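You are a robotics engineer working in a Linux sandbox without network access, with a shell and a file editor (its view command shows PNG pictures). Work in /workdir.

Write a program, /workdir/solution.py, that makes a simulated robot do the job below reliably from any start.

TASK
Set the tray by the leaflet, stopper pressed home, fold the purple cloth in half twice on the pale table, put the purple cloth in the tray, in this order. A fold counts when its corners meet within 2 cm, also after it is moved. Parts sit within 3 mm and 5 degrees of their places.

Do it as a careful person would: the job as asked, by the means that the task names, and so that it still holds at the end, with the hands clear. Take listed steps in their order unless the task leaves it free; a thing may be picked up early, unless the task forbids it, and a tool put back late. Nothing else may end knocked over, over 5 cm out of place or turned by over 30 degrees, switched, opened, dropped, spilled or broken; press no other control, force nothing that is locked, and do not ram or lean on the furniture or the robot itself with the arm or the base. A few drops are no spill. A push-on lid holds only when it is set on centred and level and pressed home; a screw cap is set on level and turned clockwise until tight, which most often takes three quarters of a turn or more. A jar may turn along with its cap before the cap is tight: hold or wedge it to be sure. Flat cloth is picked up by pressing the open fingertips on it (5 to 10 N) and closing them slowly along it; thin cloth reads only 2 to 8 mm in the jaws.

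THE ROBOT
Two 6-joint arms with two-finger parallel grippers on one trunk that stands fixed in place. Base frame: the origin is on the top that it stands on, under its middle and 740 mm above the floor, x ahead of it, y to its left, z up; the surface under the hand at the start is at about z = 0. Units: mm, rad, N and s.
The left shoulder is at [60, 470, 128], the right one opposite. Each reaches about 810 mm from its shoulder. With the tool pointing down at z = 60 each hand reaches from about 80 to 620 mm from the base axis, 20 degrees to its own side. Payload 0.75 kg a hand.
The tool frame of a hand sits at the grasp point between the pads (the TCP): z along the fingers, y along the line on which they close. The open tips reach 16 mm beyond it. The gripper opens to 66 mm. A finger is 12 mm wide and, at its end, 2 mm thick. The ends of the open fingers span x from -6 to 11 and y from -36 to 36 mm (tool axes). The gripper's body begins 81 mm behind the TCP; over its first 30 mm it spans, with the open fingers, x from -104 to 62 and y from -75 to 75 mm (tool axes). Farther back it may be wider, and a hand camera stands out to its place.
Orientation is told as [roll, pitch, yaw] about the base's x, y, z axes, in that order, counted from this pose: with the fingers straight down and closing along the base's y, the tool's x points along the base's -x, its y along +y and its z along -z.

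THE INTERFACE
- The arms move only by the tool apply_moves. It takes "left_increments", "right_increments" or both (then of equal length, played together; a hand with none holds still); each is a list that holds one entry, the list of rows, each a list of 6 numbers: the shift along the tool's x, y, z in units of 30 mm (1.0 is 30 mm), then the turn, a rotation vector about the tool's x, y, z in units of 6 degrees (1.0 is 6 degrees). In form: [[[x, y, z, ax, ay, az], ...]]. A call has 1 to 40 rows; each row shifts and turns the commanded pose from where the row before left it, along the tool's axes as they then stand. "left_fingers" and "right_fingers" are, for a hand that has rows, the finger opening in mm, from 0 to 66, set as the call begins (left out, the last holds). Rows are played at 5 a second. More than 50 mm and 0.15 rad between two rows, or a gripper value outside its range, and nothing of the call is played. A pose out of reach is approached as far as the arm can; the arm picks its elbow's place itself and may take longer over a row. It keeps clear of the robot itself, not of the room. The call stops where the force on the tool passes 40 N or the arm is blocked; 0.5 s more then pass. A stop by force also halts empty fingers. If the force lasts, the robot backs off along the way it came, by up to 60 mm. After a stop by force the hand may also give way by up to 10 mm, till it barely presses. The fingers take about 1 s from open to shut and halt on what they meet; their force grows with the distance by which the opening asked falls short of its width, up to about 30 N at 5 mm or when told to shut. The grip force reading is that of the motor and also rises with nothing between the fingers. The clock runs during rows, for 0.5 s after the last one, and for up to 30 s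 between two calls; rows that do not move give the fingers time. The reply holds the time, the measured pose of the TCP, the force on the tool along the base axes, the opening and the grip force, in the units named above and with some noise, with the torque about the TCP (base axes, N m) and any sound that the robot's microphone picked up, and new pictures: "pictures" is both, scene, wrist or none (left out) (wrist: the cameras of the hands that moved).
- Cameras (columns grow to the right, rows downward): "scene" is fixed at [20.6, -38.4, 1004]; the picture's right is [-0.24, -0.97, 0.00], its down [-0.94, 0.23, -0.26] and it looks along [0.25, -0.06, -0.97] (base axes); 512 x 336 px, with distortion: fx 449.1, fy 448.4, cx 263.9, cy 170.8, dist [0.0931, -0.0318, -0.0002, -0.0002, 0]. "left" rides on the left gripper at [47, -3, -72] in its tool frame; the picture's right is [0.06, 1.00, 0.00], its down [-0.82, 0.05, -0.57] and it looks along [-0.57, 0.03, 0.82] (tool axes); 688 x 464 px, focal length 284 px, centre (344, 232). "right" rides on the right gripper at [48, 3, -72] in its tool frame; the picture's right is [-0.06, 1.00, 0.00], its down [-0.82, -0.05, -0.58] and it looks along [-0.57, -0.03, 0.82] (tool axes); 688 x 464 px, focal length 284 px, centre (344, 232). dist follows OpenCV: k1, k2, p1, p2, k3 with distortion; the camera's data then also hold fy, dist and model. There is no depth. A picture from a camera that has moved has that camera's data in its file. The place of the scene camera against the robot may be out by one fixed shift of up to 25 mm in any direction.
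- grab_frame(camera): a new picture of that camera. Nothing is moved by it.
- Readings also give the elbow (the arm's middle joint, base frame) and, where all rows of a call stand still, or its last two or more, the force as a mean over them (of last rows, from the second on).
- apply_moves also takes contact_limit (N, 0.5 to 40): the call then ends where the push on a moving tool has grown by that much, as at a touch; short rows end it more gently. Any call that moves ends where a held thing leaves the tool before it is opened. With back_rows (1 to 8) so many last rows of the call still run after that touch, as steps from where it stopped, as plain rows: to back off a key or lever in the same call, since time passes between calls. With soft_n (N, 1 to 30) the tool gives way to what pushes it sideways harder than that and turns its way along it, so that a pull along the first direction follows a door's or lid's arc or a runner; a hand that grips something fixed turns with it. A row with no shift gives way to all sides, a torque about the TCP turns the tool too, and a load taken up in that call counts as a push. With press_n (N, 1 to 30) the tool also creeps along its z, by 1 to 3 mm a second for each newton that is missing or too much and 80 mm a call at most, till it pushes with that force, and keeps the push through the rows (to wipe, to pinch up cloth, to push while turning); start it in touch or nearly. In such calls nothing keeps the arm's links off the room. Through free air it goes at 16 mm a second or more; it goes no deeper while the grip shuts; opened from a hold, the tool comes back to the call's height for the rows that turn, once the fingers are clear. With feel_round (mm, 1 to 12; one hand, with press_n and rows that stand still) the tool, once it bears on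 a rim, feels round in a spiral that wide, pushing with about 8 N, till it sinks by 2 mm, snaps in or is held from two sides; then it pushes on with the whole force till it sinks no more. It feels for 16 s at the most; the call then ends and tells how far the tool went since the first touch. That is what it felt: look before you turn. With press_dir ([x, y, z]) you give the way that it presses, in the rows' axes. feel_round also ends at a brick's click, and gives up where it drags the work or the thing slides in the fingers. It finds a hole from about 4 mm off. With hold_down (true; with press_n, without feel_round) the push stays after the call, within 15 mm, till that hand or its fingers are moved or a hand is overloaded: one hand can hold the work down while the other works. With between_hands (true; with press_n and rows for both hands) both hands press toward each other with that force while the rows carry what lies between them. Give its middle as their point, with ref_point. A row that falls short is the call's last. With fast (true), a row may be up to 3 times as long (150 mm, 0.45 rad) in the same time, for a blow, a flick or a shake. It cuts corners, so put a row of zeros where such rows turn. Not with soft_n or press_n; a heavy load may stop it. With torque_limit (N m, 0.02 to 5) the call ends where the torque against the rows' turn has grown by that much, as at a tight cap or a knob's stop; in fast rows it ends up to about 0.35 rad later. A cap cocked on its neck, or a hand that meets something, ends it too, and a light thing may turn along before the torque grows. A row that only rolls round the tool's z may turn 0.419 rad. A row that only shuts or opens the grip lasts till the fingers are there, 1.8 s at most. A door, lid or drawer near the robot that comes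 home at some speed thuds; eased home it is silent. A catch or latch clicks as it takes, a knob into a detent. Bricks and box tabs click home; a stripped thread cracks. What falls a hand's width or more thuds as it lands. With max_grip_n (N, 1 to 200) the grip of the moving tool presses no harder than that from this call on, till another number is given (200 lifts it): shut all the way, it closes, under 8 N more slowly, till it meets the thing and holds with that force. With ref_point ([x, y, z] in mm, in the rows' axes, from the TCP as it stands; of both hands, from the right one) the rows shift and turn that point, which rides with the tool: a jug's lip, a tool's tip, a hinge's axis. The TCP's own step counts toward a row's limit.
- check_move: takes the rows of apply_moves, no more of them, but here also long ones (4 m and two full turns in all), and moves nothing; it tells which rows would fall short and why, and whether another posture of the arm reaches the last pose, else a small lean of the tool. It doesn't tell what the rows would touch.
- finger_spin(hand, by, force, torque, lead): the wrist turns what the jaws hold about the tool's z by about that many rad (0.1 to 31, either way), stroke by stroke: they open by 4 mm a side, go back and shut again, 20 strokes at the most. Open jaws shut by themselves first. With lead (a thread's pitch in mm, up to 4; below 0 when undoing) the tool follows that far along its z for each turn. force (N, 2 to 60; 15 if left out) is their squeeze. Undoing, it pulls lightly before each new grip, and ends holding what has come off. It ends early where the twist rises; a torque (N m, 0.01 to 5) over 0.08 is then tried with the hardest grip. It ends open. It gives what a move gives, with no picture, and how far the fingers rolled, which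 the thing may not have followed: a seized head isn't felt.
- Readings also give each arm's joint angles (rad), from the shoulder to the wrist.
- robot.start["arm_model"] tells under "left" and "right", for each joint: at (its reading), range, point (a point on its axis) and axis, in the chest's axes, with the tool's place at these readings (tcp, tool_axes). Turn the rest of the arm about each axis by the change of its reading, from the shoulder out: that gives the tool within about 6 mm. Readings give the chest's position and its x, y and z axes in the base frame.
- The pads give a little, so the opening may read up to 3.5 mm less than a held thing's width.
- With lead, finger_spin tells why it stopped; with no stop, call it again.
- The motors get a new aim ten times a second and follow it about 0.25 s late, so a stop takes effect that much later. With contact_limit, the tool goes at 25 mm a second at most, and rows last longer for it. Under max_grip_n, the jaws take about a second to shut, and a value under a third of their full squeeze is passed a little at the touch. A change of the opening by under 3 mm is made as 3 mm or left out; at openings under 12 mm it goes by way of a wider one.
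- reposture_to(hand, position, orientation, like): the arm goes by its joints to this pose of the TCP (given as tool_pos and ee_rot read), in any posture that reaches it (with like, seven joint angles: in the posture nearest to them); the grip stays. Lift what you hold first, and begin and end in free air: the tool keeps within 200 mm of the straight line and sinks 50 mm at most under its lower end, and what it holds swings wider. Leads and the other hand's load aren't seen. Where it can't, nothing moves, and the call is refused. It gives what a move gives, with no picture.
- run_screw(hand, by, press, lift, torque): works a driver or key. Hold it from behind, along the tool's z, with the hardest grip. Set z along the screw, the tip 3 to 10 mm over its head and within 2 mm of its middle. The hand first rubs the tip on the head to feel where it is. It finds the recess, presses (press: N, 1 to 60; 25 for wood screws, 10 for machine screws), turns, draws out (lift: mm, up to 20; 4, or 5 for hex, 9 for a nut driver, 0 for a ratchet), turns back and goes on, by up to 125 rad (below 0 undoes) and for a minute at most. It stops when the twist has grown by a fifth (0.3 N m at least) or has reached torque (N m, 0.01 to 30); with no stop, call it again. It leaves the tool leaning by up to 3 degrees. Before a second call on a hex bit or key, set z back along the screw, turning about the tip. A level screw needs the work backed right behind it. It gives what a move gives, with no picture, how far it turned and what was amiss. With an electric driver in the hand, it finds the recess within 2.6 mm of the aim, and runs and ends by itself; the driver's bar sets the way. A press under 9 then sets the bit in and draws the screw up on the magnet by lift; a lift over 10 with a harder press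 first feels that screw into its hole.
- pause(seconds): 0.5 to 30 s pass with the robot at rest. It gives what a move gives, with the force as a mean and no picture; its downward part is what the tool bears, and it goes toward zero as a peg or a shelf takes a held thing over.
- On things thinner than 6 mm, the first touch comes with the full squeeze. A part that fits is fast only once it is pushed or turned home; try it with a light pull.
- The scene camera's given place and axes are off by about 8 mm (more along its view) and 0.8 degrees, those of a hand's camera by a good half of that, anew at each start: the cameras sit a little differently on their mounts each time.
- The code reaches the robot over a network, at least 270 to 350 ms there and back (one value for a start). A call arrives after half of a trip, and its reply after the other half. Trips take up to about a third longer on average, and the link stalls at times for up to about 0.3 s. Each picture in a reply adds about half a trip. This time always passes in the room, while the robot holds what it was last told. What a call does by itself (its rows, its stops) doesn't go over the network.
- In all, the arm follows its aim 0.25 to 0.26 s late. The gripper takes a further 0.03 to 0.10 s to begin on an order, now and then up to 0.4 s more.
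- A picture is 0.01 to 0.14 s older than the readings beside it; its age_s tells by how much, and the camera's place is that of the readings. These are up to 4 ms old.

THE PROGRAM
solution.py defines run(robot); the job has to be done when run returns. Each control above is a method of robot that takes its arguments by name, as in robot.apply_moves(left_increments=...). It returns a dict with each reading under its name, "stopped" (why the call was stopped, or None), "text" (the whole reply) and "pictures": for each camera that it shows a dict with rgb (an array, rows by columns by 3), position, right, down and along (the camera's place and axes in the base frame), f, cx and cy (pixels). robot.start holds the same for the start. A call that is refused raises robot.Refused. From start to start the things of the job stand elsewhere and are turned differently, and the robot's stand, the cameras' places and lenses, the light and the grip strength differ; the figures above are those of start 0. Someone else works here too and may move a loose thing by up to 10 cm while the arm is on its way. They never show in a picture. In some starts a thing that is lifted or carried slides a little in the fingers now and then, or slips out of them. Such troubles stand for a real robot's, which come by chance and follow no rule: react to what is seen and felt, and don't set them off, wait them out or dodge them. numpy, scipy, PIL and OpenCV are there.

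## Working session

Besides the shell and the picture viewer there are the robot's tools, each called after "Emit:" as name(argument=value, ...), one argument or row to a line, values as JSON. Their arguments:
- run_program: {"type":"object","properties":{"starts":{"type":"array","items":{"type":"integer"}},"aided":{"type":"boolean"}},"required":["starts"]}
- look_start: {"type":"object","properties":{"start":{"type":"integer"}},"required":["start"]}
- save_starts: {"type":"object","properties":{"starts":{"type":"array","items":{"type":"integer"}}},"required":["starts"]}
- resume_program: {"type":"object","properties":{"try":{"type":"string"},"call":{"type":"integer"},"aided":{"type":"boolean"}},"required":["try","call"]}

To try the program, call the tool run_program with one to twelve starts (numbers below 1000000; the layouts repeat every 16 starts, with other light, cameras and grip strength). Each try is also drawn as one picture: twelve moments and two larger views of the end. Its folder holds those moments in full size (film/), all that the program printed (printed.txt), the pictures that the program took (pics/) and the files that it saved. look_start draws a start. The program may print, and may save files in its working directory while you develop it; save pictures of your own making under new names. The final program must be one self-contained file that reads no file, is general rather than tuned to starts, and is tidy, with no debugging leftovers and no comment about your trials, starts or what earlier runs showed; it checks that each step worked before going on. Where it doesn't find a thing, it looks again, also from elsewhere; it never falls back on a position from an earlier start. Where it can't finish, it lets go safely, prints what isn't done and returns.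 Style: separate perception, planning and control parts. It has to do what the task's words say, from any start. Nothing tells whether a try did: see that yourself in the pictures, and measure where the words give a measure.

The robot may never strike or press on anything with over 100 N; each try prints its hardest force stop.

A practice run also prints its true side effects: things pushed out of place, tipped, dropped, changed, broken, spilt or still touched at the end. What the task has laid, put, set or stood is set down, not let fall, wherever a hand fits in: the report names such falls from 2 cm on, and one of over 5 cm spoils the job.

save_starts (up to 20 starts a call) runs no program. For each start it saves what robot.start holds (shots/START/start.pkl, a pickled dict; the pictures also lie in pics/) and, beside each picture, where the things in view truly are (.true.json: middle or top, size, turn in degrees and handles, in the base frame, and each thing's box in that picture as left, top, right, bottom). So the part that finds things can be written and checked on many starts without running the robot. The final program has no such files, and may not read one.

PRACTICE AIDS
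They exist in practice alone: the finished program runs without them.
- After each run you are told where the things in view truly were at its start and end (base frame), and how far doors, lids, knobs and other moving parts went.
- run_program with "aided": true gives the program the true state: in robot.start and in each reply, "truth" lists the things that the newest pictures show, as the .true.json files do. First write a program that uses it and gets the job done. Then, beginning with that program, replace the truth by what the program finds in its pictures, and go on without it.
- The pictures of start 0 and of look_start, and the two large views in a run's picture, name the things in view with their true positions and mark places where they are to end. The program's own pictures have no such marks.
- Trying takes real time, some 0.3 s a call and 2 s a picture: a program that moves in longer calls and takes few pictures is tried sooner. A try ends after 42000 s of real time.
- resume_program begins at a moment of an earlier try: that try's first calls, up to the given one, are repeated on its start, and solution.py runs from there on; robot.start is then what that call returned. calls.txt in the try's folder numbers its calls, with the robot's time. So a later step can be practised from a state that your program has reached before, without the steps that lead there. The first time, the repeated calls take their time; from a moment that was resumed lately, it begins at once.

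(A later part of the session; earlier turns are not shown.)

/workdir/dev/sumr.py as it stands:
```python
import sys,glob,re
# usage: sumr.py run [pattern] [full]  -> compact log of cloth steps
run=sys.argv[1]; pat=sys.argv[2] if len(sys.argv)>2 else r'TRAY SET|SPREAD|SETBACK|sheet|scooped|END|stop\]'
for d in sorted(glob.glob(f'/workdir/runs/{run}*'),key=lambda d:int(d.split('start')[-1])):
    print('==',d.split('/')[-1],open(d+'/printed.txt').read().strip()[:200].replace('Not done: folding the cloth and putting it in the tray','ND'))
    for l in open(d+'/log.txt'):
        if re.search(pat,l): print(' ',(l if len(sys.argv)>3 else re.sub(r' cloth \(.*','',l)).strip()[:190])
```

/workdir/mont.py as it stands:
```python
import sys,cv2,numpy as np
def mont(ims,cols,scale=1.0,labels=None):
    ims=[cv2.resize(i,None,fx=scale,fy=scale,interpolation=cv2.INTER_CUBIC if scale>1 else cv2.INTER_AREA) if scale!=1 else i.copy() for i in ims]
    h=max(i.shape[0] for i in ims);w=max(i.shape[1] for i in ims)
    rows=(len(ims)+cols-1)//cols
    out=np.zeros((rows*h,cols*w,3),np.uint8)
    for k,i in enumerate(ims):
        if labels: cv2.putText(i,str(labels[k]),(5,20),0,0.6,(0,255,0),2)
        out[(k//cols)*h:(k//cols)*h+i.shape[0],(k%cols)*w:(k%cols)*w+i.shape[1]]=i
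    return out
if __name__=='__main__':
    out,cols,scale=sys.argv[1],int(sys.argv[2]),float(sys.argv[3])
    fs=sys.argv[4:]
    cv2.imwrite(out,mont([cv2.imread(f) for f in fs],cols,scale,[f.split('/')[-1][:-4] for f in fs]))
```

```bash
cd /workdir && cat src/30_cloth_seeing.py && cat dev/x1.py dev/x6.py dev/dx.py
```

```text
# =============================================================================
# Perception: the cloth
# =============================================================================

CLOTH = 290.0       # the cloth's side
FLAP = 48.0         # the strip that is doubled over while the cloth hangs open between the hands
QUADRANTS = np.array([(1, 1), (-1, 1), (-1, -1), (1, -1)])


def grown(mask, radius):
    return ndimage.distance_transform_edt(~mask) <= radius if mask.any() else mask


def largest_patch(mask):
    labels, count = ndimage.label(mask)
    if not count:
        return mask
    return ndimage.binary_fill_holes(labels == np.argmax(np.bincount(labels.ravel())[1:]) + 1)


def cloth_pixels(view):
    """Masks of the purple cloth with its white stripes, and of bare wood."""
    red, blue, light = view.tints
    clear = view.clear
    purple = ndimage.binary_opening((blue > 0.24) & (red > -0.12) & (light > 45) & clear,
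                                    iterations=2)
    cloth = grown(purple, 12) & (blue > 0.0) & (red > -0.15) & clear
    cloth = ndimage.binary_propagation(purple, mask=ndimage.binary_opening(cloth))
    return cloth, clear & ~cloth & (blue < -0.04) & (red > 0.04) & (light > 50)


def shirt_pixels(view):
    red, blue, light = view.tints
    yellow = ndimage.binary_opening((blue < -0.45) & (red < -0.55 * blue) & (light > 30), iterations=3)
    return grown(yellow, 8)


class Heap:
    """The space that a heap of cloth may take up: a mound over the footprint that the views show."""

    STEP = 8.0

    def __init__(self, views, masks, area, height, smoothing):
        xs, ys = np.arange(*area[:2], self.STEP), np.arange(*area[2:], self.STEP)
        spots = lattice(xs, ys)
        base = (vote(views, masks, at_level(spots, 3.0)) > 0.65).reshape(len(xs), len(ys))
        base = largest_patch(~grown(~grown(largest_patch(base), smoothing), smoothing))
        tops = np.minimum(10 + 1.3 * self.STEP * ndimage.distance_transform_edt(base), height) * base
        self.base = spots[base.ravel()]
        self.tree = cKDTree(np.concatenate([at_level(spots[tops.ravel() > z], z)
                                            for z in np.arange(3.0, height, self.STEP)]))

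    def distance(self, points):
        return np.minimum(self.tree.query(points, distance_upper_bound=150)[0], 150) - self.STEP / 2


@dataclass
class Corner:
    """The place where two hems meet at a right angle, or would if the tip were not curled."""
    point: np.ndarray
    bisector: float

    def hem(self, toward):
        """The headings along the hem that runs more toward a direction, and from it into the cloth."""
        side = np.sign(wrap(toward - self.bisector))
        return self.bisector + side * np.pi / 4, self.bisector - side * np.pi / 4


class TopView:
    """The cloth's outline on the table at one pixel per mm, carved from several views."""

    CORNER, SIZE = np.array([0.0, -520.0]), (600, 940)

    def __init__(self, views, level=1.5):
        grid = np.stack([*np.meshgrid(*map(np.arange, self.SIZE), indexing="ij")], -1) + self.CORNER
        grid = np.concatenate([grid, np.full(self.SIZE + (1,), level)], -1)
        cloth, bare = np.zeros(self.SIZE, np.float32), np.zeros(self.SIZE, np.float32)
        self.rgb, sharpest = np.zeros(self.SIZE + (3,), np.uint8), np.zeros(self.SIZE)
        for view in views:
            pixels = view.project(grid).astype(np.float32)
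            masks = np.dstack([*cloth_pixels(view), view.clear]).astype(np.float32)
            masks = cv2.remap(masks, pixels, None, cv2.INTER_LINEAR)
            weight = (view.camera.p[2] / np.sum((grid - view.camera.p) ** 2, -1) * 300) ** 2
            cloth += weight * masks[..., 0]
            bare += weight * masks[..., 1]
            better = weight * (masks[..., 2] > 0.99) > sharpest
            self.rgb[better] = cv2.remap(view.rgb, pixels, None, cv2.INTER_LINEAR)[better]
            sharpest[better] = weight[better]
        self.bare = bare > 0.6 * cloth + 1e-3
        self.cloth = largest_patch(ndimage.binary_opening((cloth > 0.01) & ~self.bare))
        self.depth = (ndimage.distance_transform_edt(self.cloth)
                      - ndimage.distance_transform_edt(~self.cloth))
        contours = cv2.findContours(self.cloth.astype(np.uint8), cv2.RETR_EXTERNAL,
                                    cv2.CHAIN_APPROX_NONE)[0]
        if not contours:
            raise Setback("the cloth cannot be seen")
        self.outline = max(contours, key=len)[:, 0, ::-1] + self.CORNER

    def sample(self, image, points):
        return ndimage.map_coordinates(image, (np.asarray(points, float) - self.CORNER).T, order=1)

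    @cached_property
    def spots(self):
        return np.argwhere(self.cloth) + self.CORNER

    def agrees_with(self, earlier):
        """Whether the cloth still lies where an earlier view has shown it."""
        changed = self.bare & (earlier.depth > 7) | self.cloth & (earlier.depth < -9)
        say("changed", changed.sum())  #D
        return changed.sum() < 500

    def tip(self, direction, near=None, radius=45):
        """The outline's farthest point in a direction, if need be of those near a place."""
        points = self.outline
        if near is not None:
            points = points[np.linalg.norm(points - near, axis=1) < radius]
        if not len(points):
            raise Setback("the cloth is not where it should be")
        reach = points @ unit(direction)
        return points[reach > reach.max() - 1.0].mean(0)

    def inward(self, point, radius=40):
        """The heading from a point of the outline into the cloth."""
        spots = self.spots - point
        return heading(spots[np.linalg.norm(spots, axis=1) < radius].mean(0))

    def is_corner(self, tip):
        """Whether the cloth fills a right angle at a tip, as a corner that is not curled does."""
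        radii = np.linalg.norm(self.spots - tip, axis=1)
        angles = [np.sum((a <= radii) & (radii < b)) * 2 / (b * b - a * a) for a, b in ((12, 25), (25, 45))]
        say("angles", np.degrees(angles))  #D
        return all(80 < angle < 112 for angle in np.degrees(angles))

    def weave(self, point, radius):
        """The heading of the stripes round a point, to which all hems run parallel or square."""
        pale = ndimage.gaussian_filter(self.rgb[..., 1] / (self.rgb[..., 2] + 1.0), 1.5)
        spots = self.spots[np.linalg.norm(self.spots - point, axis=1) < radius]
        spots = spots[self.sample(self.depth, spots) > 7]
        dx, dy = (self.sample(slope, spots) for slope in np.gradient(pale))
        return np.angle(-np.sum((dx + 1j * dy) ** 2)) / 2

    def corner(self, tip):
        """The corner at a tip of the outline."""
        inward = self.inward(tip, 60)
        bisector = inward + wrap(self.weave(tip, 80) + np.pi / 4 - inward, np.pi / 2)
        axes = along(bisector + np.array([np.pi / 4, -np.pi / 4]))
        points = self.outline[np.linalg.norm(self.outline - tip, axis=1) < 60]
        return Corner(np.percentile(points @ axes.T, 10, axis=0) @ axes, bisector)

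    def edge(self, start, direction):
        """The last point of the cloth on a line from `start`."""
        line = start + np.arange(0, 260, 0.5)[:, None] * unit(direction)
        inside = np.flatnonzero(self.sample(self.depth, line) > 0.5)
        if not len(inside):
            raise Setback("the cloth is not where it should be")
        return line[inside[-1]]

    def pinch_spot(self, target, yaw, span, margin=5.0):
        """The place nearest to `target` where both open finger tips bear on cloth."""
        offsets = lattice(np.arange(-70, 71), np.arange(-70, 71))
        spots = target + offsets[np.argsort(np.linalg.norm(offsets, axis=1))]
        for aside in (-1, 0, 1):
            foot = aside * (span / 2 + 1) * along(yaw + np.pi / 2)
            spots = spots[self.sample(self.depth, spots + foot) >= margin]
        if not len(spots):
            raise Setback("there is no place to pinch the cloth")
        return spots[0]

    def rectangle(self, size):
        """The rectangle of about a given size that runs along the most of the outline."""
        points = self.outline[::3]

        def score(rows, width):
            local = np.einsum("nmi,nji->nmj", points - rows[:, None, :2],
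                              along(rows[:, 2:3] + np.array([0, np.pi / 2])))
            beyond = (np.abs(local) - rows[:, None, 3:] / 2).max(-1)
            return (np.exp(-(beyond / width) ** 2) - ramp(beyond, width, 4 * width)).mean(1)

        shifts = np.arange(-30, 31, 10)
        rows = lattice(*(c + shifts for c in self.spots.mean(0)), np.radians(np.arange(-45, 45, 5)), size[:1], size[1:])
        best = rows[np.argmax(score(rows, 10))]
        for width in (8, 4):
            best, support = climb(lambda rows: score(rows, width), best, [3, 3, 0.02, 4, 4], 4)
        return Slab((*best[3:], 0), best[:2], best[2], support)

    def flaws(self, sheet):
        """How far the cloth falls short of a rectangle's corners, and misses points along its sides."""
        corners = np.array([sheet.point(*(sign * sheet.size[:2] / 2)) for sign in QUADRANTS])
        sides = np.linspace(corners, np.roll(corners, -1, 0), 21)[3:-3]
        return -self.sample(self.depth, corners), np.abs(self.sample(self.depth, sides.reshape(-1, 2))).reshape(-1, 4).T

    def opened(self):
        """The cloth as a rectangle if it lies more or less open, else None.

        Also returns whether its outline is clean, but for the far side, where a flap may lie.
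        """
        sheet = self.rectangle(np.array([len(self.spots) / CLOTH, CLOTH]))
        corners, (left, near, right, _) = self.flaws(sheet)
        say("opened", sheet.centre, np.array(sheet.size[:2]), np.degrees(sheet.yaw), sheet.support, corners, left[3:].max(), near.max(), right[:-3].max())  #D
        clean = (corners[1:3].max() < 9.5 and max(*left[3:], *near, *right[:-3]) < 7.5
                 and -9 < sheet.size[1] - CLOTH < 12)
        return sheet if sheet.size[0] > 195 and abs(sheet.size[1] - CLOTH) < 18 and sheet.support > 0.4 else None, clean

    def folded(self, folds):
        """The cloth as a rectangle, if it has the clean outline that so many folds give; else None.

        Layers that miss each other make a folded side too long, by half of what they miss.
        """
        halved = np.array([folds > 1, True])
        size = CLOTH / (1 + halved)
        sheet = self.rectangle(size)
        (corners, sides), excess = self.flaws(sheet), sheet.size[:2] - size
        say("sheet", folds, sheet.centre, excess, np.degrees(sheet.yaw), sheet.support, corners, sides.max(1), spread())  #D
        clean = corners.max() < 9.5 and sides.max() < 7.5
        return sheet if clean and np.all((-9 < excess) & (excess < np.where(halved, 9, 12))) else None

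    def corners(self, sheet):
        return np.array([self.tip(sheet.point(*sign) - sheet.centre) for sign in QUADRANTS])


def state(robot, runs):
    c = robot.start["clock"]; key = min(runs, key=lambda k: abs(k - c)); run, job = runs[key]
    robot = Spy(robot); crew = resumed_crew(robot, run); job(crew, ClothWork(crew))
def nextvar(V):
    f = "/workdir/dev/counter"; k = int(open(f).read()); open(f, "w").write(str(k + 1)); say("VARIANT", k, V[k % len(V)]); return V[k % len(V)]
def trial(crew, cw):
    mode, lift, inset, span, z = nextvar(VARS)
    rig, arms, room = cw.rig, cw.arms, cw.room
    top = cw.overview(); sheet = top.folded(1) or top.rectangle(np.array([290, 145.])); c = closed_side(room); o = OTHER[c]
    ends = {}
    for hand, side in SIDE.items():
        outward = along(sheet.yaw + side * np.pi / 2); ends[hand] = top.edge(sheet.centre, outward) - (12 if hand == c else inset) * outward
    poses = crease_poses(room, arms, ends)
    hold = lambda h: cw.holds.update({h: Hold(poses[h].R, heading(ends[OTHER[h]] - ends[h]), span)})
    for hand, pose in poses.items(): crew.travel(hand, pose.shifted((0, SIDE[hand] * 110, 90)), opening=FULL_OPEN)
    rig.move({h: p.shifted((60 if h == c else 70) * UP) for h, p in poses.items()})
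    cw.pinch({c: poses[c]}, 50) or cw.pinch({c: poses[c]}, 50); hold(c); keep(rig.look(o), "one"); say("one", cl())
    inward = at(unit(ends[o] - ends[c]), 0); reach = 132 - np.sqrt(132 ** 2 - lift ** 2)
    rig.move({c: poses[c].shifted(lift * UP), o: poses[o].shifted(70 * UP)}, step=10, fingers={o: span}, pictures="wrist"); keep(rig.picture(o), "tent"); keep(rig.picture(c), "tent"); say("tent", arms[c].opening, cl())
    po = poses[o].shifted(-reach * inward)
    if mode == "press": cw.pinch({o: po}, span)
    else:
        rig.move({o: po.shifted(25 * UP)}); rig.move({o: po.shifted(z * UP)}, step=8); rig.settle({o: po.shifted(z * UP)}, 0.7, 3); keep(rig.look(o), "down"); say("down", arms[o].tips, cl())
        rig.fingers({o: 0}, rows=2); say("shut", arms[o].opening); cw.lift_off({o: po.shifted(z * UP)})
    hold(o); keep(rig.look(o), "two"); say("two", arms[o].opening, cl())
    cw.drape(2, dist(*ends.values()) - 3)
    rig.move({hand: raised(arm, arm.pose.shifted((0, SIDE[hand] * 100, 0)), 130) for hand, arm in arms.items()})
    cw.overview().folded(2)
VARS = [("air", 45, 32, 50, 7), ("press", 45, 32, 50, 0)]
def run(robot): state(robot, {570: ("042_start35", trial), 616: ("042_start37", trial), 607: ("042_start40", trial)})
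exec(open('/workdir/dev/dryc.py').read())
exec(open('/workdir/dev/x1.py').read()); exec(open('/workdir/dev/' + sys.argv[3]).read())
def scene(*a): pass
DEV["truth"] = {"purple cloth": None}
def job(cw):
    a3(cw, int(sys.argv[4]), 0); trial(cw.crew, cw)
each(job); open('/workdir/dev/counter','w').write('0')
```

```bash
cd /workdir && cat src/60_control.py src/65_crew.py src/85_dev.py src/86_common.py src/90_main.py dev/wrap.py
```

```text
# =============================================================================
# Control: the two arms
# =============================================================================

class Arm:
    """One arm: its calibration, its latest readings and the pose it is commanded to."""

    def __init__(self, name, start):
        self.name = name
        self.chain = Chain(start["arm_model"][name], np.array(start["chest position"]))
        self.offsets = np.zeros(6)
        self.read(start)
        picture = start["pictures"][name]
        axes = Rotation.from_matrix(np.c_[picture["right"], picture["down"], picture["along"]])
        self.nominal_mount = self.pose.inverse() @ Pose(np.array(picture["position"], float),
                                                        axes.as_matrix())
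        self.mount = self.nominal_mount
        self.drag = np.zeros(6)
        self.command = self.command_for(self.q, self.drag)
        self.goal = self.pose
        self.shut = False

    def read(self, reply):
        axes = Rotation.from_euler("xyz", reply[self.name + "_ee_rot"]).as_matrix() @ TOOL_DOWN
        q = self.chain.inverse(Pose(np.array(reply[self.name + "_tool_pos"], float), axes))
        told = np.array(reply[self.name + "_joint angles"])[Chain.JOINTS]
        self.q = q if q is not None and np.abs(q - told).max() < 0.02 else told
        self.opening = reply[self.name + "_opening"]
        self.grip = reply[self.name + "_finger_force"]
        self.force = np.array(reply.get(self.name + "_mean force",
                                        reply[self.name + "_wrist_force"]))

    @property
    def pose(self):
        return self.chain.forward(self.q + self.offsets)

    @property
    def tips(self):
        return self.pose.apply(TIPS)

    def joints_for(self, pose):
        q = self.chain.inverse(pose)
        return None if q is None else q - self.offsets

    def margin(self, pose):
        """How far a pose is from the arm's limits and from swinging the elbow back, in rad."""
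        q = self.joints_for(pose)
        if q is None:
            return -1.0
        elbow = self.chain.links(q)[2][2] - self.chain.shoulder
        outside = elbow[1] * np.sign(self.chain.shoulder[1])
        return min(self.chain.margin(q), (70 - outside) / 300, (elbow[0] + 170) / 300)

    def bearing(self, point):
        """The heading from the shoulder to a point."""
        return heading(np.asarray(point)[:2] - self.chain.shoulder[:2])

    def lag(self, q):
        """How far the joints trail their command: by the arm's weight, and by friction."""
        _, axes, points = self.chain.links(q)
        outward = np.cross(axes[1], UP)
        upper, fore = (points[2] - points[1]) @ outward, (points[4] - points[2]) @ outward
        load = (2.2 * upper + 1.3 * fore) / 1000
        return (np.array([0, -22 * load, -0.02 * fore, 0, 0, 0]) / 1000,
                np.array([2.3, 8.7 + 11 * abs(load), 7.5, 2.5, 3.3, 3.5]) / 1000)

    def command_for(self, q, drag):
        sag, friction = self.lag(q)
        return q + sag + drag * friction

    def commands_for(self, poses):
        """Joint commands along a path, each leading by the friction that it has to overcome."""
        commands, drag, last = [], self.drag.copy(), self.q.copy()
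        for pose in poses:
            q = self.joints_for(pose)
            if q is None or self.chain.margin(q) < 0.0 or self.margin(pose) < -0.05:
                raise Setback(f"the {self.name} hand cannot reach {np.round(pose.p)}")
            moves = np.abs(q - last) > 0.0007
            drag[moves], last[moves] = np.sign(q - last)[moves], q[moves]
            commands.append(self.command_for(q, drag))
        return commands

    def rows_for(self, commands):
        rows, last = [], self.chain.forward(self.command)
        for command in commands:
            pose = self.chain.forward(command)
            step = last.inverse() @ pose
            rows.append([*map(float, step.p / 30), *map(float, turn_vector(step.R) / np.radians(6))])
            last = pose
        return rows

    def rebase(self, before, played):
        """After a free move, works out from the readings where in its dead band each joint is."""
        if played:
            change = played[-1] - played[max(len(played) - 3, 0)] if len(played) > 2 else 0 * before
            moved = self.q - before
            sliding = (np.abs(moved) > 0.0015) & (change * moved >= 0)
            sag, friction = self.lag(self.q)
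            lag = (played[-1] - self.q - sag) / friction
            self.drag = np.where(sliding, np.sign(moved), np.clip(lag, -1, 1))
        else:
            self.drag = np.zeros(6)
        self.command = self.command_for(self.q, self.drag)

    def view(self, picture):
        centre = np.array([picture["cx"], picture["cy"]]) - 0.5
        return View(self.name, picture["rgb"], picture["f"], centre, self.pose @ self.mount,
                    self.pose, self.q, self.opening)

    def corrected(self, view):
        """An earlier view with its poses by the present calibration."""
        tool = self.chain.forward(view.q + self.offsets)
        return replace(view, tool=tool, camera=tool @ self.mount)


class Rig:
    """Moves the arms along paths of true tool poses and takes their pictures."""

    MAX_ROWS = 40

    def __init__(self, robot):
        self.robot = robot
        self.arms = {hand: Arm(hand, robot.start) for hand in HANDS}
        self.reply = robot.start
        self.sounds = []

    def _sample(self, paths, step):
        """Cuts the hands' paths into rows that are played together."""
        poses = {hand: [] for hand in paths}
        last = {hand: self.arms[hand].pose for hand in paths}
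        for k in range(max(map(len, paths.values()))):
            goals = {hand: path[min(k, len(path) - 1)] for hand, path in paths.items()}
            count = int(np.ceil(max(
                max(dist(last[hand].p, goal.p) / step,
                    between(self.arms[hand], last[hand], goal, 1)[1] / 0.125, 0.1)
                for hand, goal in goals.items())))
            for hand, goal in goals.items():
                poses[hand] += [between(self.arms[hand], last[hand], goal, (i + 1) / count)[0]
                                for i in range(count)]
            last = goals
        return poses

    def _within_row_limits(self, commands):
        """Splits the rows that the allowance for friction has made too long."""
        result = {hand: [self.arms[hand].command] for hand in commands}
        for row in zip(*commands.values()):
            parts = 1
            for hand, command in zip(commands, row):
                chain = self.arms[hand].chain
                step = chain.forward(result[hand][-1]).inverse() @ chain.forward(command)
                size = max(np.linalg.norm(step.p) / 48, np.linalg.norm(turn_vector(step.R)) / 0.145)
                parts = max(parts, int(np.ceil(size)))
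            for hand, command in zip(commands, row):
                result[hand] += list(np.linspace(result[hand][-1], command, parts + 1)[1:])
        return {hand: list_[1:] for hand, list_ in result.items()}

    def _send(self, rows, fingers=None, **options):
        for hand in rows:
            options[hand + "_increments"] = [rows[hand]]
            if fingers and hand in fingers:
                options[hand + "_fingers"] = float(fingers[hand])
                self.arms[hand].shut = fingers[hand] == 0
        self.reply = self.robot.apply_moves(**options)
        for arm in self.arms.values():
            arm.read(self.reply)
        self.sounds += [line for line in self.reply["text"].splitlines() if "heard" in line]
        return self.reply["stopped"] or ("out of reach" if "out of reach" in self.reply["text"]
                                         else None)

    def move(self, paths, step=35.0, rest=1, touching=False, fingers=None, **options):
        """Plays a path (a pose or a list of poses) per hand.

        A move that is meant to touch returns why it stopped, if it did; any other must not stop.
        """
        paths = {hand: path if isinstance(path, list) else [path] for hand, path in paths.items()}
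        commands = {hand: self.arms[hand].commands_for(poses)
                    for hand, poses in self._sample(paths, step).items()}
        commands = {hand: list_ + list_[-1:] * rest
                    for hand, list_ in self._within_row_limits(commands).items()}
        for first in range(0, len(next(iter(commands.values()))), self.MAX_ROWS):
            part = {hand: list_[first:first + self.MAX_ROWS] for hand, list_ in commands.items()}
            before = {hand: self.arms[hand].q for hand in part}
            stop = self._send({hand: self.arms[hand].rows_for(part[hand]) for hand in part},
                              fingers, **options)
            for hand in part:
                arm = self.arms[hand]
                arm.goal, arm.command = paths[hand][-1], part[hand][-1]
                if stop or not touching:
                    arm.rebase(before[hand], None if stop else part[hand][:len(part[hand]) - rest])
            if stop and not touching:
                raise Setback(f"a move was cut short: {stop}")
            if stop:
                return stop
        return None

    def settle(self, goals, tolerance=0.8, tries=4):
        """Nudges the hands until they are where they should be."""
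        for _ in range(tries):
            off = {hand: goal for hand, goal in goals.items()
                   if dist(self.arms[hand].pose.p, goal.p) > tolerance}
            if not off:
                return
            self.move(off)

    def fingers(self, openings, rows=3, **options):
        return self._send({hand: [[0.0] * 6] * rows for hand in openings}, openings, **options)

    def press(self, hand, force, rows=15):
        """Pushes along the fingers with a force, for a few seconds."""
        self._send({hand: [[0.0] * 6] * rows}, press_n=force)
        self.arms[hand].rebase(None, None)

    def picture(self, hand):
        """The view that came with the last reply."""
        return self.arms[hand].view(self.reply["pictures"][hand])

    def look(self, hand):
        return self.arms[hand].view(self.robot.grab_frame(camera=hand)["pictures"][hand])


# =============================================================================
# Control: looking round and travelling
# =============================================================================

# Survey poses of the left hand: x, y, z, yaw, lean and its heading. The right hand mirrors them.
SURVEY = [(340, 170, 190, -0.3, 0.45, -0.4), (240, 150, 250, -0.7, 0.25, -0.7),
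          (170, 190, 240, 0.1, 0.0, 0.0), (300, 265, 240, -0.3, 0.3, -0.2),
          (290, 350, 230, -1.5, 0.0, 0.0), (400, 330, 190, -1.0, 0.3, -1.4),
          (340, 290, 240, 0.5, 0.15, -2.2), (330, 370, 220, 1.4, 0.0, 0.0),
          (320, 170, 160, 0.4, 0.45, -0.1)]
SECOND_SURVEY = [(330, 160, 175, -0.9, 0.4, -0.2), (280, 180, 200, 0.5, 0.35, -0.2),
                 (210, 150, 220, -1.3, 0.15, -1.0), (290, 230, 220, -0.9, 0.3, -0.6),
                 (380, 340, 200, -0.2, 0.1, -0.8), (360, 240, 180, -0.6, 0.4, -0.5)]


class Crew:
    """Both arms together with what they know of the room."""

    def __init__(self, robot):
        self.rig = Rig(robot)
        self.arms = self.rig.arms
        self.room = None

    def look_round(self, poses):
        views = []
        for x, y, z, yaw, lean, toward in poses:
            self.rig.move({hand: Pose(np.array([x, side * y - 30.0, z]),
                                      hand_axes(side * yaw, lean, side * toward))
                           for hand, side in SIDE.items()},
                          fingers=dict.fromkeys(HANDS, FULL_OPEN), pictures="wrist")
            views += [self.rig.picture(hand) for hand in HANDS]
            [keep(v, "survey") for v in views[-2:]]  #D
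        return views

    def calibrate(self):
        """Finds the true poses of hands and cameras, and the leaflet. Returns the views taken."""
        views = []
        for poses in (SURVEY, SECOND_SURVEY):
            views += self.look_round(poses)
            fit = Calibration(views, {hand: arm.chain for hand, arm in self.arms.items()},
                              {hand: arm.nominal_mount for hand, arm in self.arms.items()})
            good = fit.solve()
            leaflet = None if fit.points is None else Leaflet.through(fit.points)
            say("cal", good, leaflet, len(fit.points), fit.doubt[:, 3:5].max(0) * 1000)  #D
            if good and leaflet:
                break
        if not leaflet:
            raise Unfinished("the leaflet cannot be seen")
        for hand, arm in self.arms.items():
            arm.offsets, arm.mount = fit.result(hand)
        save_cal(self.rig, "cal.pkl")  #D
        self.room = Room(leaflet)
        return [self.arms[view.hand].corrected(view) for view in views]

    def map_room(self, views):
        """Notes the tray, the board and the two heaps of cloth."""
        room = self.room
        room.tray, rings = find_tray(views)
        room.parts.update(rings)
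        room.board = find_board(views)
        room.shirt = Heap(views, [shirt_pixels(view) for view in views], (40, 640, 180, 760), 125, 9)
        self.map_cloth(views)

    def map_cloth(self, views):
        self.room.cloth = Heap(views, [cloth_pixels(view)[0] for view in views], TABLE_AREA, 80, 2)

    def survey(self, thorough=False):
        """Looks at the whole table again."""
        self.park(*HANDS)
        views = self.look_round(SURVEY + SECOND_SURVEY * thorough)
        self.map_room(views)
        return views

    def travel(self, hand, goal, held=None, opening=None, but=(), **options):
        """Takes a hand to a pose by a clear route."""
        arm = self.arms[hand]
        points = hand_points(max(arm.opening, opening or 0))
        if held:
            points, but = np.concatenate([points, held.surface()]), [held.shape, *but]
        self.rig.move({hand: route(self.room, arm, goal, points, but)}, step=35 if held else 45,
                      fingers=None if opening is None else {hand: opening}, **options)

    def park(self, *hands):
        """Takes hands out of the way, each to its own side."""
        for hand in hands:
            goal = Pose(np.array([310.0, SIDE[hand] * 430, 215]), hand_axes(-0.3 * SIDE[hand]))
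            if dist(self.arms[hand].pose.p, goal.p) > 20:
                self.travel(hand, goal)

    def look(self, hand, pose, **options):
        self.travel(hand, pose, pictures="wrist", rest=2, **options)
        keep(self.rig.picture(hand), "look")  #D
        return self.rig.picture(hand)

    def inspect(self, hand, pose, **options):
        """Pictures of the spot at a pose's finger tips: from both sides, then from behind it."""
        arm, points = self.arms[hand], hand_points(FULL_OPEN)
        stands = [Pose(pose.apply((-20, aside, -75)), pose.R) for aside in (45, -45)]
        stands = [stand for stand in stands if arm.margin(stand) > 0.05
                  and self.room.clearance(stand.apply(points)).min() > 8]
        return [self.look(hand, stand, **options) for stand in stands + [backed_off(pose, 60)]]

    def press_down(self, hand, pose, lag, deepest=9.0):
        """Lowers a hand to a pose and on until it trails by `lag`. Returns its height over the pose."""
        arm, depth = self.arms[hand], lag + 0.5
        while True:
            stop = self.rig.move({hand: pose.shifted(-depth * UP)}, step=4, touching=True)
            height = arm.pose.p[2] - pose.p[2]
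            if stop or height + depth > lag or depth >= deepest:
                return height
            depth = min(lag + 1.5 - height, deepest)

    def put_everything_down(self):
        """Lowers whatever the hands hold until it bears, lets go and draws back."""
        holding = [hand for hand, arm in self.arms.items() if arm.shut and arm.opening > 0.6]
        for hand in holding:
            arm = self.arms[hand]
            while arm.tips[2] > 6:
                goal = raised(arm, arm.pose.shifted(-min(arm.tips[2] - 3, 12) * UP), 0)
                if arm.margin(goal) < 0.02 or self.rig.move({hand: goal}, step=6, touching=True):
                    break
                if arm.pose.p[2] - goal.p[2] > 4:
                    break
            self.rig.fingers({hand: min(arm.opening + 25, FULL_OPEN)})
        for hand, arm in self.arms.items():
            if arm.tips[2] < 100:
                self.rig.move({hand: raised(arm, backed_off(arm.pose, 25), 110)}, step=15)


import pickle, os, time, sys
DEV = dict(attempts=1, n=0, views=[], log=[])
def keep(view, tag=""):
    DEV["n"] += 1
    name = f"d{DEV['n']:03d}_{tag}_{view.hand}"
    cv2.imwrite(name + ".png", view.rgb[:, :, ::-1])
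    d = {k: getattr(view, k) for k in ("hand", "f", "centre", "q", "opening")}; d["camera"] = (view.camera.p, view.camera.R); d["tool"] = (view.tool.p, view.tool.R)
    d["name"] = name; d["truth"] = DEV.get("truth"); d["clock"] = DEV.get("clock")
    DEV["views"].append(d)
    pickle.dump(DEV["views"], open("views.pkl", "wb"))
    return view
class Spy:
    def __init__(s, robot): s.r = robot; s.start = robot.start; s.Refused = robot.Refused; s.note(robot.start); s.n = 0
    def note(s, r):
        if r.get("truth"): DEV["truth"] = {**(DEV.get("truth") or {}), **{t["name"]: t for t in r["truth"]}}
        if "clock" in r: DEV["clock"] = r["clock"]
    def __getattr__(s, k):
        f = getattr(s.r, k)
        def g(*a, **kw):
            r = f(*a, **kw); s.note(r); DEV["log"].append((k, kw, {a_: b for a_, b in r.items() if a_ not in ("pictures", "text")})); s.n += 1; DEV["calls"] = s.n
            if r.get("stopped") or "out of reach" in r["text"]: say("  [stop]", r.get("stopped"), [l for l in r["text"].split("\n") if "out of reach" in l])
            for l in r["text"].split("\n"):
                if "sound" in l or "heard" in l: say("  [snd]", l)
            return r
        return g
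np.set_printoptions(precision=1, suppress=True, linewidth=200)
def fmt(x):
    if isinstance(x, (tuple, list)): return "(" + " ".join(map(fmt, x)) + ")"
    if isinstance(x, (float, np.floating)): return f"{x:.3g}"
    if isinstance(x, np.ndarray): return "[" + " ".join(f"{v:.1f}" if abs(v) < 30 else f"{v:.0f}" for v in x.ravel()) + "]"
    return str(x)
def say(*a):
    open("log.txt", "a").write(f"{DEV.get('calls')} t={DEV.get('clock') or 0:.0f} " + " ".join(map(fmt, a)) + "\n")
    if DEV.get("echo"): print(" ".join(map(fmt, a)))


def dump(): pickle.dump(DEV["log"], open("log.pkl", "wb"))
def save_cal(rig, name): pickle.dump({h: (a.offsets, a.mount.p, a.mount.R, a.nominal_mount.p, a.nominal_mount.R) for h, a in rig.arms.items()}, open(name, "wb"))
def load_cal(rig, name):
    for h, (o, p, R, p0, R0) in pickle.load(open(name, "rb")).items(): rig.arms[h].offsets, rig.arms[h].mount = o, Pose(p, R)
def scene(rig, tag=""):
    DEV["n"] += 1
    cv2.imwrite(f"d{DEV['n']:03d}_{tag}_scene.png", rig.robot.grab_frame(camera="scene")["pictures"]["scene"]["rgb"][:, :, ::-1])
def corners(): return np.array(DEV["truth"]["purple cloth"]["own_corners"])
def spread():
    t = (DEV.get("truth") or {}).get("purple cloth")
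    if not t: return ""
    c = corners(); d = sorted(dist(c[i], c[j]) for i in range(4) for j in range(i))
    return "TRUE pairs %.0f %.0f max %.0f" % (d[0], d[1], d[-1])
def cl():
    t = (DEV.get("truth") or {}).get("purple cloth")
    return t and "cloth " + " ".join("(%d %d %d)" % tuple(c) for c in t['own_corners']) + f" open {t['lies_open']} top {t['top_z']:.0f}"


def resumed(robot, cal):
    real = robot.start
    robot.start = pickle.load(open("/workdir/shots/0/start.pkl", "rb"))
    rig = Rig(robot); load_cal(rig, f"/workdir/runs/{cal}/cal.pkl")
    rig.reply = real if "left_tool_pos" in real else robot.pause(seconds=0.5)
    for a in rig.arms.values(): a.read(rig.reply); a.rebase(None, None); a.goal = a.pose
    return rig
NAMES = {"flask": "teal flask", "stopper": "cork stopper", "bowl": "dipping bowl"}
def show(p):
    if p is None: return "None"
    t = (DEV.get("truth") or {}).get(NAMES.get(p.shape.name))
    return f"{p.shape.name} {fmt(p.centre)} tilt {np.degrees(p.tilt):.0f} sup {p.support:.2f}" + (f" | err {fmt(p.centre - t['centre'])} {t['tilt']}" if t else "")
def room_state(crew):
    r = crew.room
    return dict(leaflet=(r.leaflet.foot, r.leaflet.slant), tray=(r.tray.size, r.tray.centre, r.tray.yaw), board=(r.board.size, r.board.centre, r.board.yaw), shirt=r.shirt.tree.data, parts={s.name: (p.centre, p.axis, p.support) for s, p in r.parts.items()})
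def resumed_crew(robot, run):
    crew = Crew.__new__(Crew); crew.rig = resumed(robot, run); crew.arms = crew.rig.arms; d = pickle.load(open(f"/workdir/runs/{run}/room.pkl", "rb"))
    shirt = Heap.__new__(Heap); shirt.tree = cKDTree(d["shirt"])
    crew.room = Room(Leaflet(*d["leaflet"]), Slab(*d["tray"]), Slab(*d["board"]), shirt, None, {s: Part(s, *d["parts"][s.name]) for s in [*SEATS, *RINGS]})
    return crew
def show_top(top, tag="top", marks=(), box=(40, 560, -420, 330)):
    im = top.rgb[:, :, ::-1].copy()
    for p in (top.outline - top.CORNER).astype(int): im[p[0], p[1]] = (0, 255, 255)
    x0, x1, y0, y1 = box; y0 = max(y0, -520)
    im = np.ascontiguousarray(im[x0:x1, int(y0 - top.CORNER[1]):int(y1 - top.CORNER[1])][::-1, ::-1])
    px = lambda c: (int(y1 - 1 - c[1]), int(x1 - 1 - c[0]))
    if DEV.get("truth") and "purple cloth" in DEV["truth"]:
        for k, c in enumerate(corners()):
            cv2.circle(im, px(c), 2, (0, 255, 0), -1); cv2.putText(im, f"{k}", px(c + [3, -3, 0]), 0, .45, (0, 255, 0), 1)
    for m in marks: cv2.drawMarker(im, px(m), (0, 0, 255), cv2.MARKER_TILTED_CROSS, 8)
    for x in range(100, 600, 100): cv2.putText(im, str(x), (0, x1 - x + 4), 0, .35, (0, 255, 255), 1)
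    for y in range(-400, 400, 100): cv2.putText(im, str(y), (y1 - y - 12, 10), 0, .35, (0, 255, 255), 1)
    DEV["n"] += 1; cv2.imwrite(f"d{DEV['n']:03d}_{tag}.png", im)

# =============================================================================
# The job
# =============================================================================

def do_job(crew, left_to_do):
    views = crew.calibrate()
    crew.map_room(views)
    tray, cloth = TrayWork(crew, views), ClothWork(crew)

    def check_tray():
        if not tray.confirm():
            tray.look_again()
            tray.set_tray(cloth.move_off)
            crew.room.cloth = None

    tray.set_tray(cloth.move_off)
    check_tray()
    left_to_do.pop(0)
    say("TRAY SET", cloth.centre); pickle.dump(room_state(crew), open("room.pkl", "wb"))  #D
    cloth.do(check_tray)
    check_tray()
    left_to_do.pop(0)


def run(robot):
    robot = Spy(robot)  #D
    crew = Crew(robot)
    left_to_do = ["setting the tray", "folding the cloth and putting it in the tray"]
    try:
        do_job(crew, left_to_do)
    except (Unfinished, robot.Refused) as problem:
        print(f"Not done: {' and '.join(left_to_do)} ({problem}).")
    try:
        crew.put_everything_down()
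        if crew.room and crew.room.shirt:
            crew.park(*HANDS)
    except (Unfinished, robot.Refused) as problem:
        print(f"The hands could not be parked ({problem}).")
    say("END", left_to_do, spread(), cl())  #D
_run = run
def run(robot):
    import traceback
    try: _run(robot)
    except Exception as e:
        open("trace.txt", "w").write(traceback.format_exc()); print("EXC", repr(e), [f.name + ":" + str(f.lineno) for f in traceback.extract_tb(e.__traceback__)][2:])
```

```bash
cd /workdir && ls runs/043* runs/044* | head -90; cat runs/043*/log.txt; cat runs/044*/log.txt
```

```text
runs/043_start35:
calls.txt
d001_over_left.png
d002_over_right.png
d003_over_left.png
d004_over_right.png
d005_Tover.png
d006_one_right.png
d007_tent_right.png
d008_tent_left.png
d009_down_right.png
d010_two_right.png
d011_hung_scene.png
d012_over_left.png
d013_over_right.png
d014_over_left.png
d015_over_right.png
d016_Tover.png
film
film.png
log.txt
pics
printed.txt
solution.py
views.pkl

runs/044_start35:
calls.txt
d001_over_left.png
d002_over_right.png
d003_over_left.png
d004_over_right.png
d005_Tover.png
d006_one_right.png
d007_tent_right.png
d008_tent_left.png
d009_two_right.png
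d010_hung_scene.png
d011_over_left.png
d012_over_right.png
d013_over_left.png
d014_over_right.png
d015_Tover.png
film
film.png
log.txt
pics
printed.txt
solution.py
views.pkl
None t=570 VARIANT 0 (air 45 32 50 7)
2 t=575 overview cloth (123 -32 1) (124 -30 2) (414 -41 2) (414 -43 1) open 0.49 top 13
2 t=575 sheet 1 [271 28.3] [4.0 -2.0] -2.71 0.851 [-1.8 0.8 3.8 4.7] [4.4 2.5 4.0 1.8] TRUE pairs 2 2 max 291
10 t=605 pinch (left) 50 (([0.4 -0.8 2.0] 8.3)) 8 (4.4) (4)
11 t=605 one cloth (126 -18 1) (127 -16 2) (411 -27 2) (412 -31 1) open 0.47 top 22
12 t=608 tent 4 cloth (141 -11 1) (143 -9 2) (396 -20 2) (397 -23 1) open 0.41 top 67
18 t=615 down [269 -6.0 6.6] cloth (144 -11 1) (145 -9 2) (395 -20 2) (395 -23 1) open 0.4 top 67
19 t=621 shut 2.8
21 t=623 two 2.8 cloth (168 -24 1) (170 -22 2) (371 -30 2) (371 -33 1) open 0.35 top 68
22 t=629 holding ((left 4 6.7) (right 2.8 9))
22 t=629 hung 2 [213 -12.6 161] cloth (182 -130 71) (176 -120 76) (203 -138 74) (198 -140 74) open 0.1 top 206
24 t=635 holding ((left 4.4 7.5) (right 2.4 29.9))
24 t=635 laid 2 [414 -12.0 6.2] cloth (326 -152 1) (333 -149 4) (329 -150 1) (321 -144 1) open 0.2 top 45
30 t=651 overview cloth (303 -154 2) (305 -152 3) (306 -153 1) (297 -145 1) open 0.25 top 22
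30 t=651 sheet 2 [354 -73] [4.0 -3.5] 14.7 0.842 [4.7 6.1 4.2 3.9] [4.5 3.2 4.3 2.7] TRUE pairs 2 3 max 12
None t=570 VARIANT 1 (press 45 32 50 0)
2 t=575 overview cloth (123 -32 1) (124 -30 2) (414 -41 2) (414 -43 1) open 0.49 top 13
2 t=575 sheet 1 [270 28.3] [4.0 -2.0] -2.71 0.856 [-1.4 1.3 4.3 4.5] [4.4 3.2 3.7 2.4] TRUE pairs 2 2 max 291
13 t=606 pinch (left) 50 (([1.3 -3.4 2.3] 8.4)) 4.9 (2.8) (2.4)
14 t=606 one cloth (134 0 1) (136 2 2) (417 13 2) (419 9 1) open 0.45 top 30
15 t=608 tent 2.4 cloth (138 23 1) (140 25 2) (413 29 2) (416 25 1) open 0.41 top 72
20 t=621 pinch (right) 50 (([1.4 2.9 4.7] 9.6)) 7.9 (4) (3.6)
21 t=621 two 3.6 cloth (153 13 1) (156 14 2) (397 13 2) (399 10 1) open 0.36 top 73
22 t=626 holding ((left 2.4 30.8) (right 3.6 7.4))
22 t=626 hung 2 [215 -11.6 163] cloth (214 -115 48) (203 -109 50) (231 -93 35) (217 -96 33) open 0.08 top 184
24 t=632 holding ((left 2.4 30.1) (right 3.6 8.2))
24 t=632 laid 2 [411 -14.8 7.2] cloth (295 -119 1) (294 -115 1) (288 -90 1) (280 -90 1) open 0.23 top 27
30 t=648 overview cloth (275 -113 1) (274 -109 1) (270 -83 1) (263 -82 1) open 0.25 top 30
30 t=648 sheet 2 [348 -38] [0.5 20.5] -4.14 0.618 [32 18.5 3.7 6.6] [24.5 8.6 2.6 13.1] TRUE pairs 4 7 max 33
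```

```bash
cd /workdir && python3 dev/sumr.py 042 'pinch \(left right\)|sheet|laid 2|hung 2' full | cut -c1-260 | head -90
```

```text
== 042_start32 ND (the cloth is not folded twice and in the tray).
== 042_start34 ND (the cloth is not folded twice and in the tray).
  232 t=567 pinch (left right) 44 (([2.2 -0.2 1.2] 15.6) ([1.7 0.2 1.6] 18.4)) 8.1 (1.9 7) (1.9 1.9)
  251 t=620 pinch (left right) 44 (([3.2 -1.0 1.2] 12.6) ([-1.1 -0.1 1.3] 7.4)) 8.1 (2.2 1.9) (2.2 1.9)
  260 t=648 sheet 1 [273 25.7] [4.5 1.0] -3.57 0.823 [-0.9 2.8 7.2 3.4] [4.9 2.2 3.2 4.8] TRUE pairs 13 40 max 296
  270 t=681 pinch (left right) 50 (([1.1 -1.5 2.9] 9.7) ([0.3 1.2 3.9] 7.9)) 7.8 (3.2 7.7) (2.9 2.9)
  271 t=686 hung 2 [216 -7.9 166] cloth (202 -152 63) (205 -129 34) (214 -131 32) (222 -92 39) open 0.07 top 182
  273 t=692 laid 2 [413 -10.2 13.6] cloth (310 -157 2) (278 -130 2) (278 -127 1) (284 -95 1) open 0.26 top 26
  279 t=708 sheet 2 [343 -57] [10.5 30] -8.71 0.489 [25.4 24.8 20.7 20.2] [15.2 9.2 17.3 6.7] TRUE pairs 2 33 max 66
== 042_start35 ND (the cloth is not folded twice and in the tray).
  224 t=543 pinch (left right) 44 (([1.0 -0.9 0.4] 11.8) ([0.4 1.1 1.3] 14.5)) 8.1 (5.2 2.4) (2 2.4)
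  233 t=570 sheet 1 [270 28.2] [4.0 -2.0] -2.85 0.853 [-1.2 1.3 4.2 4.9] [3.3 3.5 4.4 2.0] TRUE pairs 2 2 max 291
  242 t=602 pinch (left right) 50 (([1.4 -1.2 2.0] 8.3) ([0.2 3.2 4.6] 9.2)) 8 (3.6 6.4) (3.6 2.8)
  243 t=607 hung 2 [216 -8.3 169] cloth (204 -112 29) (201 -111 35) (231 -133 56) (217 -107 29) open 0.08 top 190
  245 t=613 laid 2 [410 -8.5 8.5] cloth (282 -129 1) (283 -129 2) (328 -148 1) (284 -121 1) open 0.25 top 28
  251 t=629 sheet 2 [340 -65] [9.5 8.5] -1.56 0.679 [4.9 -1.6 15.4 10.7] [4.9 2.7 14.1 2.1] TRUE pairs 2 7 max 52
== 042_start37 ND (the cloth is not folded twice and in the tray).
  229 t=588 pinch (left right) 44 (([0.7 -1.0 -0.2] 7.8) ([1.8 2.6 -0.3] 18.9)) 8.2 (1.7 6.3) (1.7 1.7)
  238 t=616 sheet 1 [274 -104] [5.0 -0.5] -0.286 0.893 [2.5 5.7 3.0 -2.3] [3.5 2.1 2.8 1.7] TRUE pairs 2 5 max 297
  247 t=648 pinch (left right) 50 (([-0.5 -1.6 1.9] 8.8) ([0.8 1.0 1.9] 8.3)) 8.1 (3 2.6) (2 2.6)
  248 t=653 hung 2 [217 -5.9 170] cloth (227 -66 1) (250 -68 1) (233 7 37) (194 8 39) open 0.1 top 185
  250 t=659 laid 2 [412 -7.4 8.3] cloth (282 -51 28) (260 -60 1) (304 19 1) (286 7 1) open 0.27 top 31
  256 t=675 sheet 2 [332 -65] [14.5 11.5] 11.4 0.511 [16.4 28.1 10.2 16.3] [10.8 25.2 3.0 10.2] TRUE pairs 29 32 max 89
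== 042_start40 ND (the cloth is not folded twice and in the tray).
  237 t=579 pinch (left right) 44 (([-0.4 -1.0 3.0] 14.2) ([1.1 0.4 3.7] 9.1)) 8 (4.9 2.3) (1.8 2.3)
  246 t=607 sheet 1 [276 35] [6.0 0.5] -0.573 0.889 [-0.4 -1.0 4.0 4.4] [1.7 2.8 4.0 2.3] TRUE pairs 4 6 max 293
  256 t=640 pinch (left right) 50 (([1.7 -4.2 4.9] 10.5) ([1.5 3.4 5.5] 10.6)) 7.9 (3.6 4.4) (3.4 1.8)
  257 t=645 hung 2 [220 -5.0 173] cloth (208 -75 11) (198 -48 10) (198 -98 35) (224 -110 29) open 0.1 top 186
  259 t=651 laid 2 [413 -8.2 7.8] cloth (259 -92 1) (246 -69 2) (281 -119 1) (302 -141 3) open 0.28 top 20
  265 t=668 sheet 2 [334 -53] [24.5 10.5] -15.2 0.492 [22.4 7.0 22.7 23.5] [2.3 12.7 15.4 14.2] TRUE pairs 28 32 max 92
== 042_start43 ND (the cloth is not folded twice and in the tray).
  255 t=616 pinch (left right) 44 (([-1.1 1.6 1.5] 12.5) ([1.6 0.5 2.5] 7.9)) 8 (4.2 3.9) (2 1.7)
  264 t=643 sheet 1 [275 42] [3.5 -6.0] 1.58 0.874 [-2.6 -1.5 8.3 3.8] [2.0 2.4 3.7 1.4] TRUE pairs 2 7 max 290
  274 t=676 pinch (left right) 50 (([0.1 0.2 3.4] 9.4) ([0.3 0.4 4.9] 10.3)) 7.8 (4.2 2.8) (3.4 2.8)
  275 t=682 hung 2 [218 -7.7 171] cloth (198 -97 38) (189 -104 44) (226 -104 38) (209 -103 33) open 0.08 top 190
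  277 t=688 laid 2 [411 -11.4 9.0] cloth (281 -102 2) (276 -105 3) (296 -107 1) (282 -100 1) open 0.24 top 28
  283 t=704 sheet 2 [343 -42] [6.0 2.0] -6.43 0.831 [14.3 7.5 3.9 3.4] [6.5 2.5 2.7 1.5] TRUE pairs 5 5 max 22
== 042_start44 ND (the cloth is not folded twice and in the tray).
  201 t=484 pinch (left right) 44 (([-0.4 -1.3 1.1] 9.6) ([0.8 0.6 1.2] 8.3)) 8 (2.4 2.4) (2.4 2.4)
  210 t=511 sheet 1 [274 -95] [4.0 -5.5] -0.716 0.88 [5.7 2.5 0.0 -2.9] [2.8 1.8 2.2 3.3] TRUE pairs 3 8 max 291
  220 t=544 pinch (left right) 50 (([1.0 -1.9 3.5] 6.4) ([1.7 2.1 2.5] 11.4)) 8.1 (4.2 4.1) (4.2 3.7)
  221 t=548 hung 2 [216 -7.3 171] cloth (224 12 34) (240 9 44) (206 18 38) (219 16 36) open 0.07 top 184
  223 t=554 laid 2 [412 -12.0 10.7] cloth (285 11 1) (295 11 1) (283 16 2) (284 15 1) open 0.26 top 24
  229 t=571 sheet 2 [333 -63] [6.0 2.0] 1.15 0.941 [4.6 1.9 7.4 6.7] [1.6 2.5 2.3 1.4] TRUE pairs 2 4 max 14
  255 t=641 sheet 2 [349 -358] [14.0 11.0] 15 0.79 [-1.8 4.9 8.6 1.2] [4.8 4.1 2.5 3.2] TRUE pairs 3 4 max 14
== 042_start47 ND (the cloth is not folded twice and in the tray).
  316 t=790 pinch (left right) 44 (([0.5 -1.0 -0.1] 15.1) ([0.7 1.4 -0.5] 6.5)) 4.7 (1.8 1.8) (1.8 1.8)
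  325 t=818 sheet 1 [278 36] [7.5 -4.0] 3.42 0.853 [4.1 3.6 11.3 12.3] [2.7 3.2 3.2 3.8] TRUE pairs 18 19 max 299
```

```bash
cd /workdir && python3 mont.py v/a.png 3 0.75 runs/043_start35/d006_one_right.png runs/043_start35/d007_tent_right.png runs/043_start35/d008_tent_left.png runs/044_start35/d006_one_right.png runs/044_start35/d007_tent_right.png runs/044_start35/d008_tent_left.png runs/043_start35/d009_down_right.png runs/043_start35/d010_two_right.png runs/044_start35/d009_two_right.png
```

```text
(no output)
```

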